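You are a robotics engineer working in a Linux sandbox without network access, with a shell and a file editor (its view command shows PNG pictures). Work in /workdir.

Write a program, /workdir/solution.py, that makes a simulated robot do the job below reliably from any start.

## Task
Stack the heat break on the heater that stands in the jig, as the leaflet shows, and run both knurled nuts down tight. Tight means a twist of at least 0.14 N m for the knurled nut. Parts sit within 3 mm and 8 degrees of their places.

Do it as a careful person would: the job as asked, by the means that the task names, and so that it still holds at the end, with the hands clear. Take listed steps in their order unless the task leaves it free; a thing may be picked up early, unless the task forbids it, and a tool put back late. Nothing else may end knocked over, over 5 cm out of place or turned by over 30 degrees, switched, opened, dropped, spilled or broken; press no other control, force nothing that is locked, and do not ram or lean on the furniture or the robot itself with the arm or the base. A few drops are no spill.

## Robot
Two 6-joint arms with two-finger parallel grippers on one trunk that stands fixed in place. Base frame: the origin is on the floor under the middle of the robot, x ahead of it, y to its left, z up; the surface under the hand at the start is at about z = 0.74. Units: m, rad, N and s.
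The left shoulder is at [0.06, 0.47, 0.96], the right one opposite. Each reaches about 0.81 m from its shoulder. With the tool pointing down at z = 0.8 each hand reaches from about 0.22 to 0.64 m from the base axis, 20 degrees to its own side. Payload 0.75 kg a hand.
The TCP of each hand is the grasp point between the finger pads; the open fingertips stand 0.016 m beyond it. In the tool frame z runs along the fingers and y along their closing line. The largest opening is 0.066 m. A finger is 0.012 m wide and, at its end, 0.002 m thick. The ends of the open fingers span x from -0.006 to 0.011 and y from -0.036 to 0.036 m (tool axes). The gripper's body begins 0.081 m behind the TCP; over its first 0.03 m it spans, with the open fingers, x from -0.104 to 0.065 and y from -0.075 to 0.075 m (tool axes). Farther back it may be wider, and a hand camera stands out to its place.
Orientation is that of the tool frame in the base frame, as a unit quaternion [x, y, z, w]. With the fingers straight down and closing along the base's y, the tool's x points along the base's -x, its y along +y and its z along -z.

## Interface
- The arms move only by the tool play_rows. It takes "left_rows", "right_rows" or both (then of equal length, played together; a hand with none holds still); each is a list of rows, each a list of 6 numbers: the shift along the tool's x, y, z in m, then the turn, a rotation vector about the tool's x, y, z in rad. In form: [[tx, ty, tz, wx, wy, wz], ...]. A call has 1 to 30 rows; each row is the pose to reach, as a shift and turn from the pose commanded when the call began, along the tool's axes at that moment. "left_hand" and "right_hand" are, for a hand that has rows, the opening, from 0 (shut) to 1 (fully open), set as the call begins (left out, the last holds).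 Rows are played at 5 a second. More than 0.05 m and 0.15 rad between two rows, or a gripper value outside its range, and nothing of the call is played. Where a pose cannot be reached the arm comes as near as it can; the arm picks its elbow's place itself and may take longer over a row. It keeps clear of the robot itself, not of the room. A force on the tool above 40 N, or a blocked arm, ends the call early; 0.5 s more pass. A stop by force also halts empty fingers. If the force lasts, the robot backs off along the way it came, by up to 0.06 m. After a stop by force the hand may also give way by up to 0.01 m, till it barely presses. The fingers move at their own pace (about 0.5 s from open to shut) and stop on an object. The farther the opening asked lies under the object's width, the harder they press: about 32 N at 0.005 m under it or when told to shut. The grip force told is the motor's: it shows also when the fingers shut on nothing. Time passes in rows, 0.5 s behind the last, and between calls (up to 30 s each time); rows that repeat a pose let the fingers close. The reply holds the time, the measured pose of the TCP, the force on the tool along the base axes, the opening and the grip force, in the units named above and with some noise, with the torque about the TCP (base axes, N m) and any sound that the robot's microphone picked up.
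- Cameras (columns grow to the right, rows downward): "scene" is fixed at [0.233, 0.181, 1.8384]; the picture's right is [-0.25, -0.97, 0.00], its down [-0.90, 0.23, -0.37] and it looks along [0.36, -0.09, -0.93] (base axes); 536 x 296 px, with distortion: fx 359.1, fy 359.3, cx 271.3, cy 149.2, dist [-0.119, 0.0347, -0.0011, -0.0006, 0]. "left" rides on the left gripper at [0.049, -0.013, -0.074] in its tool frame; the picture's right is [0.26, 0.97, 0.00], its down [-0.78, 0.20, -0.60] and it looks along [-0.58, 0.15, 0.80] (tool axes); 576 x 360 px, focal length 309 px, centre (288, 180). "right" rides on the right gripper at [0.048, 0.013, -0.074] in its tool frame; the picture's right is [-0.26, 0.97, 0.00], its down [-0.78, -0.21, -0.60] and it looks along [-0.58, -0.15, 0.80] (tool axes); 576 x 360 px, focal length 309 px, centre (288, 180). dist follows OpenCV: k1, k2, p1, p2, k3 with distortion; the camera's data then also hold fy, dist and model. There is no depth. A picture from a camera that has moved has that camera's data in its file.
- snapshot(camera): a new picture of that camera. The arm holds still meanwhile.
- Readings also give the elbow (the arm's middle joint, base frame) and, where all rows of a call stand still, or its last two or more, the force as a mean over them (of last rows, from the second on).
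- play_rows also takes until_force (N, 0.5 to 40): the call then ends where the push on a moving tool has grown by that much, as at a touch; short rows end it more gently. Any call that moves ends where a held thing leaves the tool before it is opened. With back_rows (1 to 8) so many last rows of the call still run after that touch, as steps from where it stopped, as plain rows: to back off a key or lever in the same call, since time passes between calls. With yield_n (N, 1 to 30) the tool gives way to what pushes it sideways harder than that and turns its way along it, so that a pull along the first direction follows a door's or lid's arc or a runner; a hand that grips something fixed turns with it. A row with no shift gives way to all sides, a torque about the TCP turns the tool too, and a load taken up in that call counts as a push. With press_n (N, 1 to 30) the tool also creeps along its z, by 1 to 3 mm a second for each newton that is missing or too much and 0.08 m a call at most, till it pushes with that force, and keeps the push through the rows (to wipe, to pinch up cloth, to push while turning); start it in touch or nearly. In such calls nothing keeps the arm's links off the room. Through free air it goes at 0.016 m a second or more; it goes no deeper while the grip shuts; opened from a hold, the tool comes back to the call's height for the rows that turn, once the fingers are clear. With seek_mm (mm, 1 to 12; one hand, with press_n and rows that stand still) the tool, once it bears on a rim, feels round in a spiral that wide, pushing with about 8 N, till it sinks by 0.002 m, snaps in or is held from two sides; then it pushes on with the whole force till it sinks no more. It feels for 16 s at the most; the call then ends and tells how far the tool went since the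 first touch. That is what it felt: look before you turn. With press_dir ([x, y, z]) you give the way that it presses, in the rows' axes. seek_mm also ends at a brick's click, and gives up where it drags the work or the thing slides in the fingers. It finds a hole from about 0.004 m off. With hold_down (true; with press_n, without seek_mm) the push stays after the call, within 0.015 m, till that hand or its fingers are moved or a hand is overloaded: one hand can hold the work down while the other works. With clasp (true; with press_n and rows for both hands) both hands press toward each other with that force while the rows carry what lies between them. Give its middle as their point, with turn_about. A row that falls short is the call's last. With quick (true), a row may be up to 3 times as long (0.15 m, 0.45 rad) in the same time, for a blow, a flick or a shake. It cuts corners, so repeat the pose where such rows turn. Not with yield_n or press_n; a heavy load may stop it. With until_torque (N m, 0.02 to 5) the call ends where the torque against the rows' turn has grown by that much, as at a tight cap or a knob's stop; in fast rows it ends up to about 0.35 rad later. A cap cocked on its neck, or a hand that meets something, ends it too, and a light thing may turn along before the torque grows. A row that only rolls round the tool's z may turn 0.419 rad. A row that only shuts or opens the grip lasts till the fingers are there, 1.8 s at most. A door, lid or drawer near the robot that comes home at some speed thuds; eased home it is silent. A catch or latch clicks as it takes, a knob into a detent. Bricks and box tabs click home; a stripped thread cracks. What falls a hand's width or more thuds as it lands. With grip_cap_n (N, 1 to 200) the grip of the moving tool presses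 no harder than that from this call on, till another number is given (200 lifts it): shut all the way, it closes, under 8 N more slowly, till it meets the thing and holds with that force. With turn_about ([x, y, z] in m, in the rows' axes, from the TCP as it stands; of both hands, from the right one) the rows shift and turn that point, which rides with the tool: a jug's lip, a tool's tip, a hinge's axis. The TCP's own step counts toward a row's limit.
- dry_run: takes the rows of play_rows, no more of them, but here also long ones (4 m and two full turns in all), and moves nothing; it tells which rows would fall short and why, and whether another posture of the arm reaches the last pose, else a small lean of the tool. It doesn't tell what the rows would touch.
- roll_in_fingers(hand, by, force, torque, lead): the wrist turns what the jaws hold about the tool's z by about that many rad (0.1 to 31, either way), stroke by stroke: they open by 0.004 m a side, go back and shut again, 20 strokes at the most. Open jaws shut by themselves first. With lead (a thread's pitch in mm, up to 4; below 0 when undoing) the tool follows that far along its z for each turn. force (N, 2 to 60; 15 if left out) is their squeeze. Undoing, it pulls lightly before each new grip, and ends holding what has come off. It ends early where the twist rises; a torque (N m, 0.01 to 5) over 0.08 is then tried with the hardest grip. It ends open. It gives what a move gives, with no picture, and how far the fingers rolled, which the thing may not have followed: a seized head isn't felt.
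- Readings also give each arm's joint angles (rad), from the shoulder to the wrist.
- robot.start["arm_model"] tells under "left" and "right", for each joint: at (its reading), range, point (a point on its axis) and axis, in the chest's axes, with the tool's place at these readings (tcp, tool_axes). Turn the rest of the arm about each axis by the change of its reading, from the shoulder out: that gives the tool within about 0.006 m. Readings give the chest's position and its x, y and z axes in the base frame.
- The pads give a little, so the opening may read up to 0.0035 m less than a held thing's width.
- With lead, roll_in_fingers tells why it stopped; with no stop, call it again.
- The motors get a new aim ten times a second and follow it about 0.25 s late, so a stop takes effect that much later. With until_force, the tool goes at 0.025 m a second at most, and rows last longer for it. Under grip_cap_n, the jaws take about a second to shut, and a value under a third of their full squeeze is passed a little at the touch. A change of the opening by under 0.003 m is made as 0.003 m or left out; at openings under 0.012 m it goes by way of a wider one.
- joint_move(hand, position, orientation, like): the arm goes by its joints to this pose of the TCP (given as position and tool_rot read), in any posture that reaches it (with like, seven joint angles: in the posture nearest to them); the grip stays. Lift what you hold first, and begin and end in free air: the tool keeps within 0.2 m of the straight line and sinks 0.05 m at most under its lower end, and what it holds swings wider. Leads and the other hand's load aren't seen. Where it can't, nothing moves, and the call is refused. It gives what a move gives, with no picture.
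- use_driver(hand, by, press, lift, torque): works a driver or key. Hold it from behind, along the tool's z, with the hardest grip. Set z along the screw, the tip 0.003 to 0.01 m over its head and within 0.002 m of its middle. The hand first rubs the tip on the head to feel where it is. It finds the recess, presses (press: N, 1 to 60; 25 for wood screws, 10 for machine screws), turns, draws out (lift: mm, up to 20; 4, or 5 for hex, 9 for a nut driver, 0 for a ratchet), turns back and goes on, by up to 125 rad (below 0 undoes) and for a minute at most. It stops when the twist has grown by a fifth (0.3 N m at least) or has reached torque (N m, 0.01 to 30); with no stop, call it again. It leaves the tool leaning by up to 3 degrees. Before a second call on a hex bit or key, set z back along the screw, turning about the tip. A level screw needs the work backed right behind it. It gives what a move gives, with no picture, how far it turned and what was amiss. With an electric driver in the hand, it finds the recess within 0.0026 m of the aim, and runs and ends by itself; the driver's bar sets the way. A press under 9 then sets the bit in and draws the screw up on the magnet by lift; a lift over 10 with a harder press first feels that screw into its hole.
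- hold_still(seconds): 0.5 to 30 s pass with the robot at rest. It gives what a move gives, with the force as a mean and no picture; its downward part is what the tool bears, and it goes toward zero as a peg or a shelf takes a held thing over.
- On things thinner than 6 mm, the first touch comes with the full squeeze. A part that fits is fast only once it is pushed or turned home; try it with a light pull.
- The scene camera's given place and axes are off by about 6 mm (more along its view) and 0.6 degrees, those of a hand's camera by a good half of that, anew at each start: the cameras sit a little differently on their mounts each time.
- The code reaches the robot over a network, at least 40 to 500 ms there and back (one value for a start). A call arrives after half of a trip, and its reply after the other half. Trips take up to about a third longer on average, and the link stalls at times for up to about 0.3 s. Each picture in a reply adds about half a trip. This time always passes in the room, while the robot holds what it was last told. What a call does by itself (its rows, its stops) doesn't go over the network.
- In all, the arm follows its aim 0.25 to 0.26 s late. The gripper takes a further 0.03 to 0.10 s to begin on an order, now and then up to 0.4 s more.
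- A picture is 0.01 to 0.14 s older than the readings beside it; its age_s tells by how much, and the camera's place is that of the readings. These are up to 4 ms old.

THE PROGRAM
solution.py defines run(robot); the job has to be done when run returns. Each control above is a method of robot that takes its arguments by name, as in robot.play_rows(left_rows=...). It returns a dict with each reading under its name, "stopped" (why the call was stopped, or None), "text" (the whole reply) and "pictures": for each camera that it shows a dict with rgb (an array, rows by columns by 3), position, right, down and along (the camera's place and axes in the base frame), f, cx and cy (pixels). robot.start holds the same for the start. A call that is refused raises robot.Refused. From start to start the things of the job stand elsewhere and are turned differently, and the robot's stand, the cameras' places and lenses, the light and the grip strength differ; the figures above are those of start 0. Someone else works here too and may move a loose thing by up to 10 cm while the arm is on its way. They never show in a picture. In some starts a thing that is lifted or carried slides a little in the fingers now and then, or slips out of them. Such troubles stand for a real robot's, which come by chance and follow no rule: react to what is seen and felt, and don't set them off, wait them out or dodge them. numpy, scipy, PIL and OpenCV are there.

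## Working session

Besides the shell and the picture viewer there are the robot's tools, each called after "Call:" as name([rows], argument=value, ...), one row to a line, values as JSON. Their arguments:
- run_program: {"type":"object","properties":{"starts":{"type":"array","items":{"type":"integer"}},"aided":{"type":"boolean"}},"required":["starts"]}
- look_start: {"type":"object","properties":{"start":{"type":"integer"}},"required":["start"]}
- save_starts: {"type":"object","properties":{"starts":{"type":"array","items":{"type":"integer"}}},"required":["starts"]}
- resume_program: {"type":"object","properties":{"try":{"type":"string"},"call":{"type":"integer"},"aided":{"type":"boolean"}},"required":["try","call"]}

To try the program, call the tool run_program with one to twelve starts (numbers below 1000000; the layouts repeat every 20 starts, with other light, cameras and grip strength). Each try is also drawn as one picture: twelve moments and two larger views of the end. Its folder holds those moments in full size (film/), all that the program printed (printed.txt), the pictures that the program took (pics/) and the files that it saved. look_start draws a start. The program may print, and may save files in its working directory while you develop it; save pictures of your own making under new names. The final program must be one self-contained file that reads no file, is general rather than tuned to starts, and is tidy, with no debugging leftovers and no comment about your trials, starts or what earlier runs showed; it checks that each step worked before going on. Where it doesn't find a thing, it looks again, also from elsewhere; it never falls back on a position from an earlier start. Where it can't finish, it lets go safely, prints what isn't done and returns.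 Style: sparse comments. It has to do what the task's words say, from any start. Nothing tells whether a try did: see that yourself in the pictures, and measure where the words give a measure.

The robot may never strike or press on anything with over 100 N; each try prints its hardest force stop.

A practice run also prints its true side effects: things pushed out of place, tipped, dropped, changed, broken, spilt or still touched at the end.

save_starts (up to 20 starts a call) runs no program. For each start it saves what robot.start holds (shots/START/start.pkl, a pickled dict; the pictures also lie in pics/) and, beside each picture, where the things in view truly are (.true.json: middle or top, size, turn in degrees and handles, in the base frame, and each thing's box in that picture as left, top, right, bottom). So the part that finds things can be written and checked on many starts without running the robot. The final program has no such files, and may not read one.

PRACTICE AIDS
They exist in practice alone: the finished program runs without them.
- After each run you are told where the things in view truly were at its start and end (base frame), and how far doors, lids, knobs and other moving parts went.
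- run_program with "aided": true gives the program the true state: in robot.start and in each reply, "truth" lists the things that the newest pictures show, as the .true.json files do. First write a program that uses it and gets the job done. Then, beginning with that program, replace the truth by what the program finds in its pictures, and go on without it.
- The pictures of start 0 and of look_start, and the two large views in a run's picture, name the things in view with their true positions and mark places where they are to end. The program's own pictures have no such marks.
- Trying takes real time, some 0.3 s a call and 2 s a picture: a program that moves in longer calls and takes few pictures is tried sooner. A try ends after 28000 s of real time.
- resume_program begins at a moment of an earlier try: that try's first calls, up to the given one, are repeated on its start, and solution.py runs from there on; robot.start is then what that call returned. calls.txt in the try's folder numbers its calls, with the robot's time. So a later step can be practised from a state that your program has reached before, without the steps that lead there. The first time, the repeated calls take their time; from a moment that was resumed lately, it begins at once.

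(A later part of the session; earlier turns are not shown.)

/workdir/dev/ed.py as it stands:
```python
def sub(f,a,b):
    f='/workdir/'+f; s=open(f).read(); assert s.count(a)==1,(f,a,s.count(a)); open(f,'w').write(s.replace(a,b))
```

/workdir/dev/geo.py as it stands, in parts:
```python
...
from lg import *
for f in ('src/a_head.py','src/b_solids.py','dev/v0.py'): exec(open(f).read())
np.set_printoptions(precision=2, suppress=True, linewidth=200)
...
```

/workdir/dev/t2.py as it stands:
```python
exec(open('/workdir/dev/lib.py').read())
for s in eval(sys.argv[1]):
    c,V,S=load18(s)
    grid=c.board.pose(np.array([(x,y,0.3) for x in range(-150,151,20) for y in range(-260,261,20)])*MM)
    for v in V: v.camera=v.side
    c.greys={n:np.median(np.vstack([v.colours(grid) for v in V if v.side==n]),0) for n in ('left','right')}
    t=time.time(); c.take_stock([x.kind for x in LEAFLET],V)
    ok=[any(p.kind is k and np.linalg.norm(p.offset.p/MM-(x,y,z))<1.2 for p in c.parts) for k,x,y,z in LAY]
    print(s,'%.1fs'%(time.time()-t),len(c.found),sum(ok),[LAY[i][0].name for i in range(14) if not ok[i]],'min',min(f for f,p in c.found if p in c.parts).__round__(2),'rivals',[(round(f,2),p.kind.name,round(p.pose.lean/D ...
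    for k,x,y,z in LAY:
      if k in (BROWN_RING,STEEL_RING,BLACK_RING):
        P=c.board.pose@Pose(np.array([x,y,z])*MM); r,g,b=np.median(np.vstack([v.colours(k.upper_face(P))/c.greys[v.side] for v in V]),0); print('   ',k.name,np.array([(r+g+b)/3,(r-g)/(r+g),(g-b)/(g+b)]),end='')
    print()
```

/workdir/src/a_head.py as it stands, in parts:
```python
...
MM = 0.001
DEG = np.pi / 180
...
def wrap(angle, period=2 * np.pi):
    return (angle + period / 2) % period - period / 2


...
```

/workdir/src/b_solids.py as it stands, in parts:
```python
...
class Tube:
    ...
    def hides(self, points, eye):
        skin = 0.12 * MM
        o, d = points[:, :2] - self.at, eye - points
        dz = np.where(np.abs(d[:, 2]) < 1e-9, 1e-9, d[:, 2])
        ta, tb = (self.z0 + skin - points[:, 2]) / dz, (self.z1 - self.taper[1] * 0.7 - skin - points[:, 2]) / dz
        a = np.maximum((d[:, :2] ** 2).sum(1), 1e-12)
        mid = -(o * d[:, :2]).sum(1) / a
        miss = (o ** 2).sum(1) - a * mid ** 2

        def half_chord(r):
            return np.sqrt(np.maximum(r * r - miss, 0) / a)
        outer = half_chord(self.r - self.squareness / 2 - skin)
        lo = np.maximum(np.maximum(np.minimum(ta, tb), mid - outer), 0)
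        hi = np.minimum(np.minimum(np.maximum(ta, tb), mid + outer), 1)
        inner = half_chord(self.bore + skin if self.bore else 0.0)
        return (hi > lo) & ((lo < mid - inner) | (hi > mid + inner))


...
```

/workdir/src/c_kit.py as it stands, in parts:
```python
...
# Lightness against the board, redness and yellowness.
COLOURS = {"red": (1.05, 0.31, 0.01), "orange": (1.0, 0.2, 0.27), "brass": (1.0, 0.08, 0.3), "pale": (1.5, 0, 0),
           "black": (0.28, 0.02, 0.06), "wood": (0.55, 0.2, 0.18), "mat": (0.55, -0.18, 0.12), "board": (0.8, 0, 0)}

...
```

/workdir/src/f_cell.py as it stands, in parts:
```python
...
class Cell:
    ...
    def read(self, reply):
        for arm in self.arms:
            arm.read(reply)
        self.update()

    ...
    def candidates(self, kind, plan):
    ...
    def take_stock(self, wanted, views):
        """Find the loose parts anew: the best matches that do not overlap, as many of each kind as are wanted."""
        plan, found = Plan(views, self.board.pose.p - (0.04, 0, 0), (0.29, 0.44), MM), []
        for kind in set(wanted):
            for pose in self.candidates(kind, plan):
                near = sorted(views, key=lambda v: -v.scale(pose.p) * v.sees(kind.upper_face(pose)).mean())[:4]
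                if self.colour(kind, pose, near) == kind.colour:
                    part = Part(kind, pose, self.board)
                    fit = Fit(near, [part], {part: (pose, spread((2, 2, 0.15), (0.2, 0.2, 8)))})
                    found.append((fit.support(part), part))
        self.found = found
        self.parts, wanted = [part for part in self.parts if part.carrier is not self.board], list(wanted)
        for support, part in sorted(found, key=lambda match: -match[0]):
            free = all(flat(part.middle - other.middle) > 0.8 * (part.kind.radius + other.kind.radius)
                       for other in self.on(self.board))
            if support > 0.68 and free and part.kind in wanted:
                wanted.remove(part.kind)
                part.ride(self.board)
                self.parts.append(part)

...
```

View /workdir/pics/m.png

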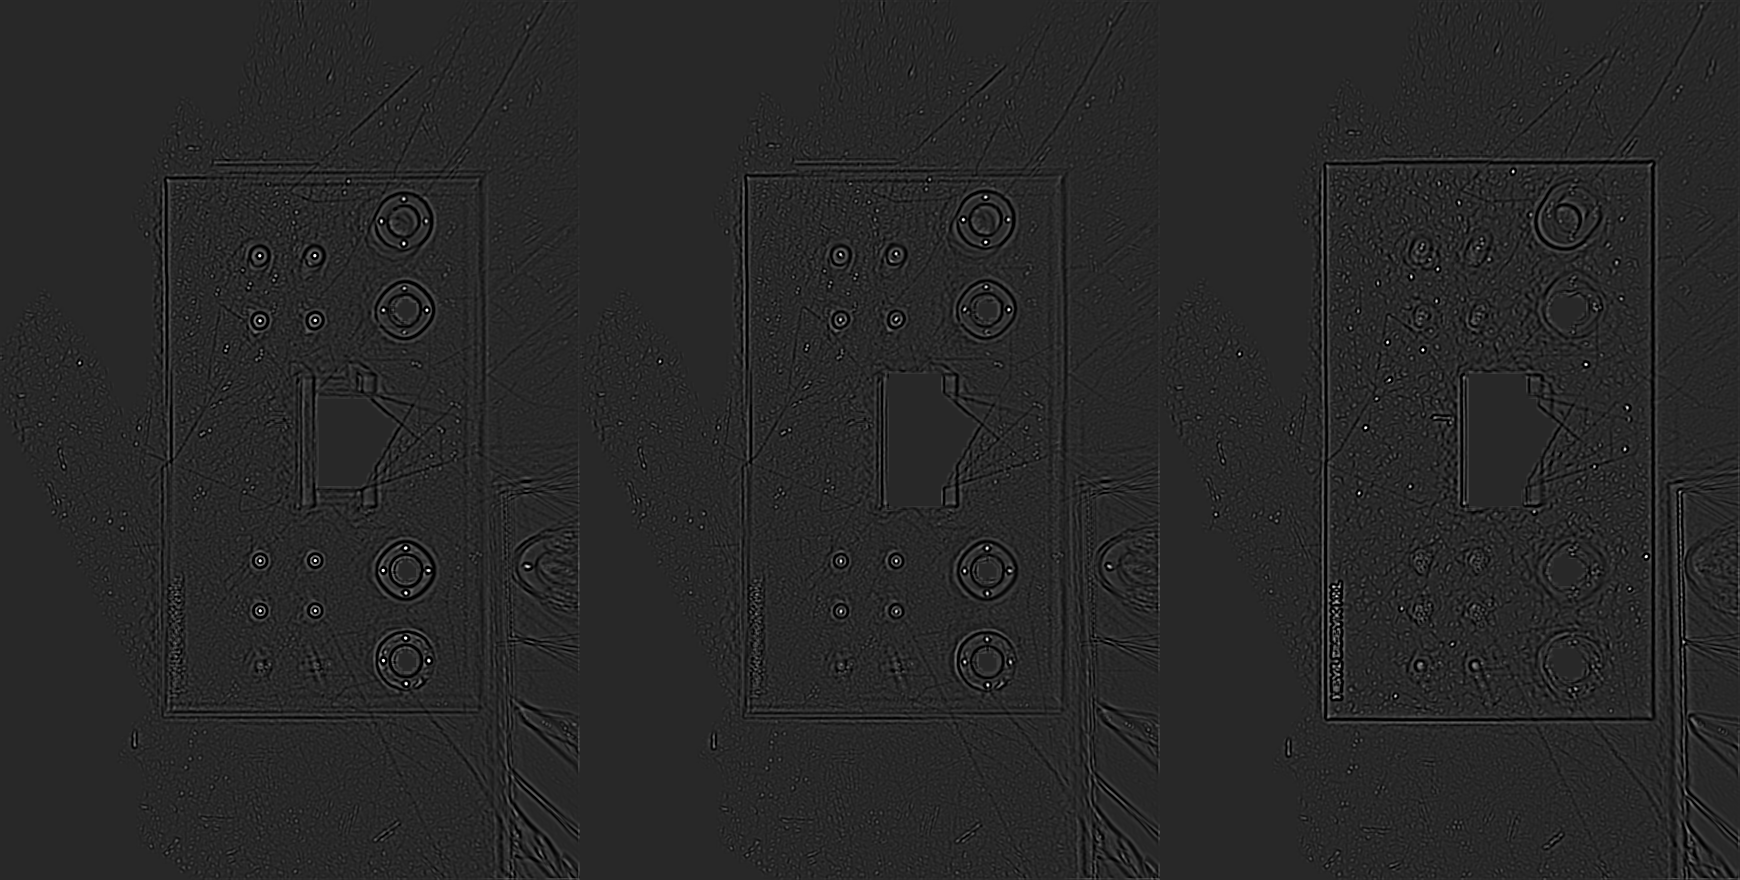

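```bash
cd /workdir && python3 - <<'EOF'
exec(open('dev/ed.py').read())
sub('src/b_solids.py','        skin = 0.12 * MM\n','        skin = 0.12 * MM + self.bevel / 2\n')
sub('src/c_kit.py','''COLOURS = {"red": (1.05, 0.31, 0.01), "orange": (1.0, 0.2, 0.27), "brass": (1.0, 0.08, 0.3), "pale": (1.5, 0, 0),
           "black": (0.28, 0.02, 0.06), "wood": (0.55, 0.2, 0.18), "mat": (0.55, -0.18, 0.12), "board": (0.8, 0, 0)}''',
'''COLOURS = {"red": (1.0, 0.31, 0.01), "orange": (0.8, 0.22, 0.29), "brass": (0.9, 0.08, 0.3), "pale": (0.9, 0, 0.02),
           "black": (0.28, 0.02, 0.05), "green": (0.55, -0.18, 0.12)}''')
sub('src/f_cell.py','''            for pose in self.candidates(kind, plan):
''','''            for pose in self.candidates(kind, plan):
                if sum(part.kind is kind and support > 0.83 for support, part in found) >= wanted.count(kind):
                    break
''')
EOF
sed -i '/^    for k,x,y,z in LAY:/,$d' dev/t2.py; cat >> dev/t2.py <<'EOF'
    print('    ',' '.join('%s:%.2f'%(p.kind.name.split()[0][:3]+p.kind.name.split()[-1][:3],f)+('/%.0f'%(wrap(p.offset.yaw,np.pi/2)/DEG) if p.kind.is_ring else '') for f,p in sorted(c.found,key=lambda x:x[1].kind.name) if p in c.parts))
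EOF
time (python3 dev/t2.py "STARTS18[:6]" > /tmp/a & python3 dev/t2.py "STARTS18[6:]" > /tmp/b; wait); cat /tmp/a /tmp/b
```

```text
0 15.1s 14 14 [] min 0.83 rivals []
     blacol:0.94/-0 blarin:0.92/0 brorin:0.98/-0 cerspa:0.90 cerspa:0.88 cerspa:0.85 cerspa:0.83 knunut:0.94 knunut:0.97 redsle:0.98 redsle:1.00 sterin:0.95/0 waswas:0.98 waswas:0.96
2 14.8s 14 14 [] min 0.88 rivals []
     blacol:0.94/-0 blarin:0.91/0 brorin:0.98/-0 cerspa:0.89 cerspa:0.94 cerspa:0.90 cerspa:0.88 knunut:0.91 knunut:0.97 redsle:0.99 redsle:1.00 sterin:0.96/-0 waswas:0.99 waswas:1.00
3 16.3s 14 14 [] min 0.86 rivals []
     blacol:0.94/0 blarin:0.88/0 brorin:0.98/-0 cerspa:0.91 cerspa:0.86 cerspa:0.87 cerspa:0.88 knunut:0.91 knunut:0.97 redsle:0.98 redsle:1.00 sterin:0.95/-0 waswas:0.98 waswas:0.95
5 14.1s 14 14 [] min 0.86 rivals []
     blacol:0.93/-0 blarin:0.91/0 brorin:0.96/-0 cerspa:0.89 cerspa:0.86 cerspa:0.87 cerspa:0.86 knunut:0.93 knunut:0.95 redsle:0.99 redsle:1.00 sterin:0.92/-0 waswas:0.97 waswas:0.96
7 12.8s 14 14 [] min 0.85 rivals []
     blacol:0.89/-0 blarin:0.85/0 brorin:0.97/-0 cerspa:0.89 cerspa:0.87 cerspa:0.86 cerspa:0.88 knunut:0.99 knunut:0.99 redsle:0.97 redsle:1.00 sterin:0.89/-0 waswas:0.97 waswas:0.97
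8 15.1s 14 14 [] min 0.86 rivals []
     blacol:0.93/-0 blarin:0.88/0 brorin:0.97/0 cerspa:0.96 cerspa:0.92 cerspa:0.89 cerspa:0.86 knunut:0.94 knunut:0.97 redsle:0.98 redsle:0.98 sterin:0.95/-0 waswas:0.98 waswas:0.95
10 17.0s 14 14 [] min 0.83 rivals []
     blacol:0.93/0 blarin:0.89/0 brorin:0.98/-0 cerspa:0.86 cerspa:0.89 cerspa:0.89 cerspa:0.83 knunut:0.94 knunut:0.95 redsle:0.99 redsle:1.00 sterin:0.95/-0 waswas:0.96 waswas:0.99
11 12.3s 14 14 [] min 0.86 rivals []
     blacol:0.90/-0 blarin:0.86/0 brorin:0.99/-0 cerspa:0.95 cerspa:0.89 cerspa:0.95 cerspa:0.91 knunut:0.99 knunut:1.00 redsle:0.98 redsle:0.99 sterin:0.95/-0 waswas:0.95 waswas:0.95
12 13.5s 14 14 [] min 0.85 rivals []
     blacol:0.92/-0 blarin:0.90/0 brorin:0.96/-0 cerspa:0.94 cerspa:0.93 cerspa:0.85 cerspa:0.90 knunut:0.95 knunut:0.97 redsle:0.95 redsle:0.97 sterin:0.92/-0 waswas:0.93 waswas:0.96
13 27.4s 40 14 [] min 0.81 rivals [(0.6, 'ceramic spacer', 90, [-158.0, 249.0, 6.0]), (0.57, 'ceramic spacer', 90, [-154.0, 158.0, 6.0]), (0.53, 'ceramic spacer', 90, [-158.0, 211.0, 6.0])]
     blacol:0.86/-0 blarin:0.81/-0 brorin:0.97/-0 cerspa:0.89 cerspa:0.83 cerspa:0.89 cerspa:0.94 knunut:0.97 knunut:0.97 redsle:0.98 redsle:0.99 sterin:0.95/-0 waswas:0.95 waswas:0.95
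14 14.8s 14 14 [] min 0.84 rivals []
     blacol:0.93/-0 blarin:0.91/0 brorin:0.97/0 cerspa:0.90 cerspa:0.89 cerspa:0.89 cerspa:0.84 knunut:0.96 knunut:0.92 redsle:0.96 redsle:0.98 sterin:0.92/-0 waswas:0.98 waswas:0.95
15 25.2s 35 14 [] min 0.83 rivals [(0.66, 'ceramic spacer', 0, [193.0, 396.0, -3.0]), (0.57, 'ceramic spacer', 90, [-158.0, 153.0, 6.0]), (0.53, 'ceramic spacer', 0, [192.0, 420.0, -3.0])]
     blacol:0.94/0 blarin:0.88/-0 brorin:0.98/-0 cerspa:0.88 cerspa:0.83 cerspa:0.89 cerspa:0.92 knunut:0.96 knunut:0.97 redsle:0.98 redsle:0.99 sterin:0.94/-0 waswas:0.99 waswas:0.95
real	1m53.132s
user	3m16.477s
sys	0m6.261s
```

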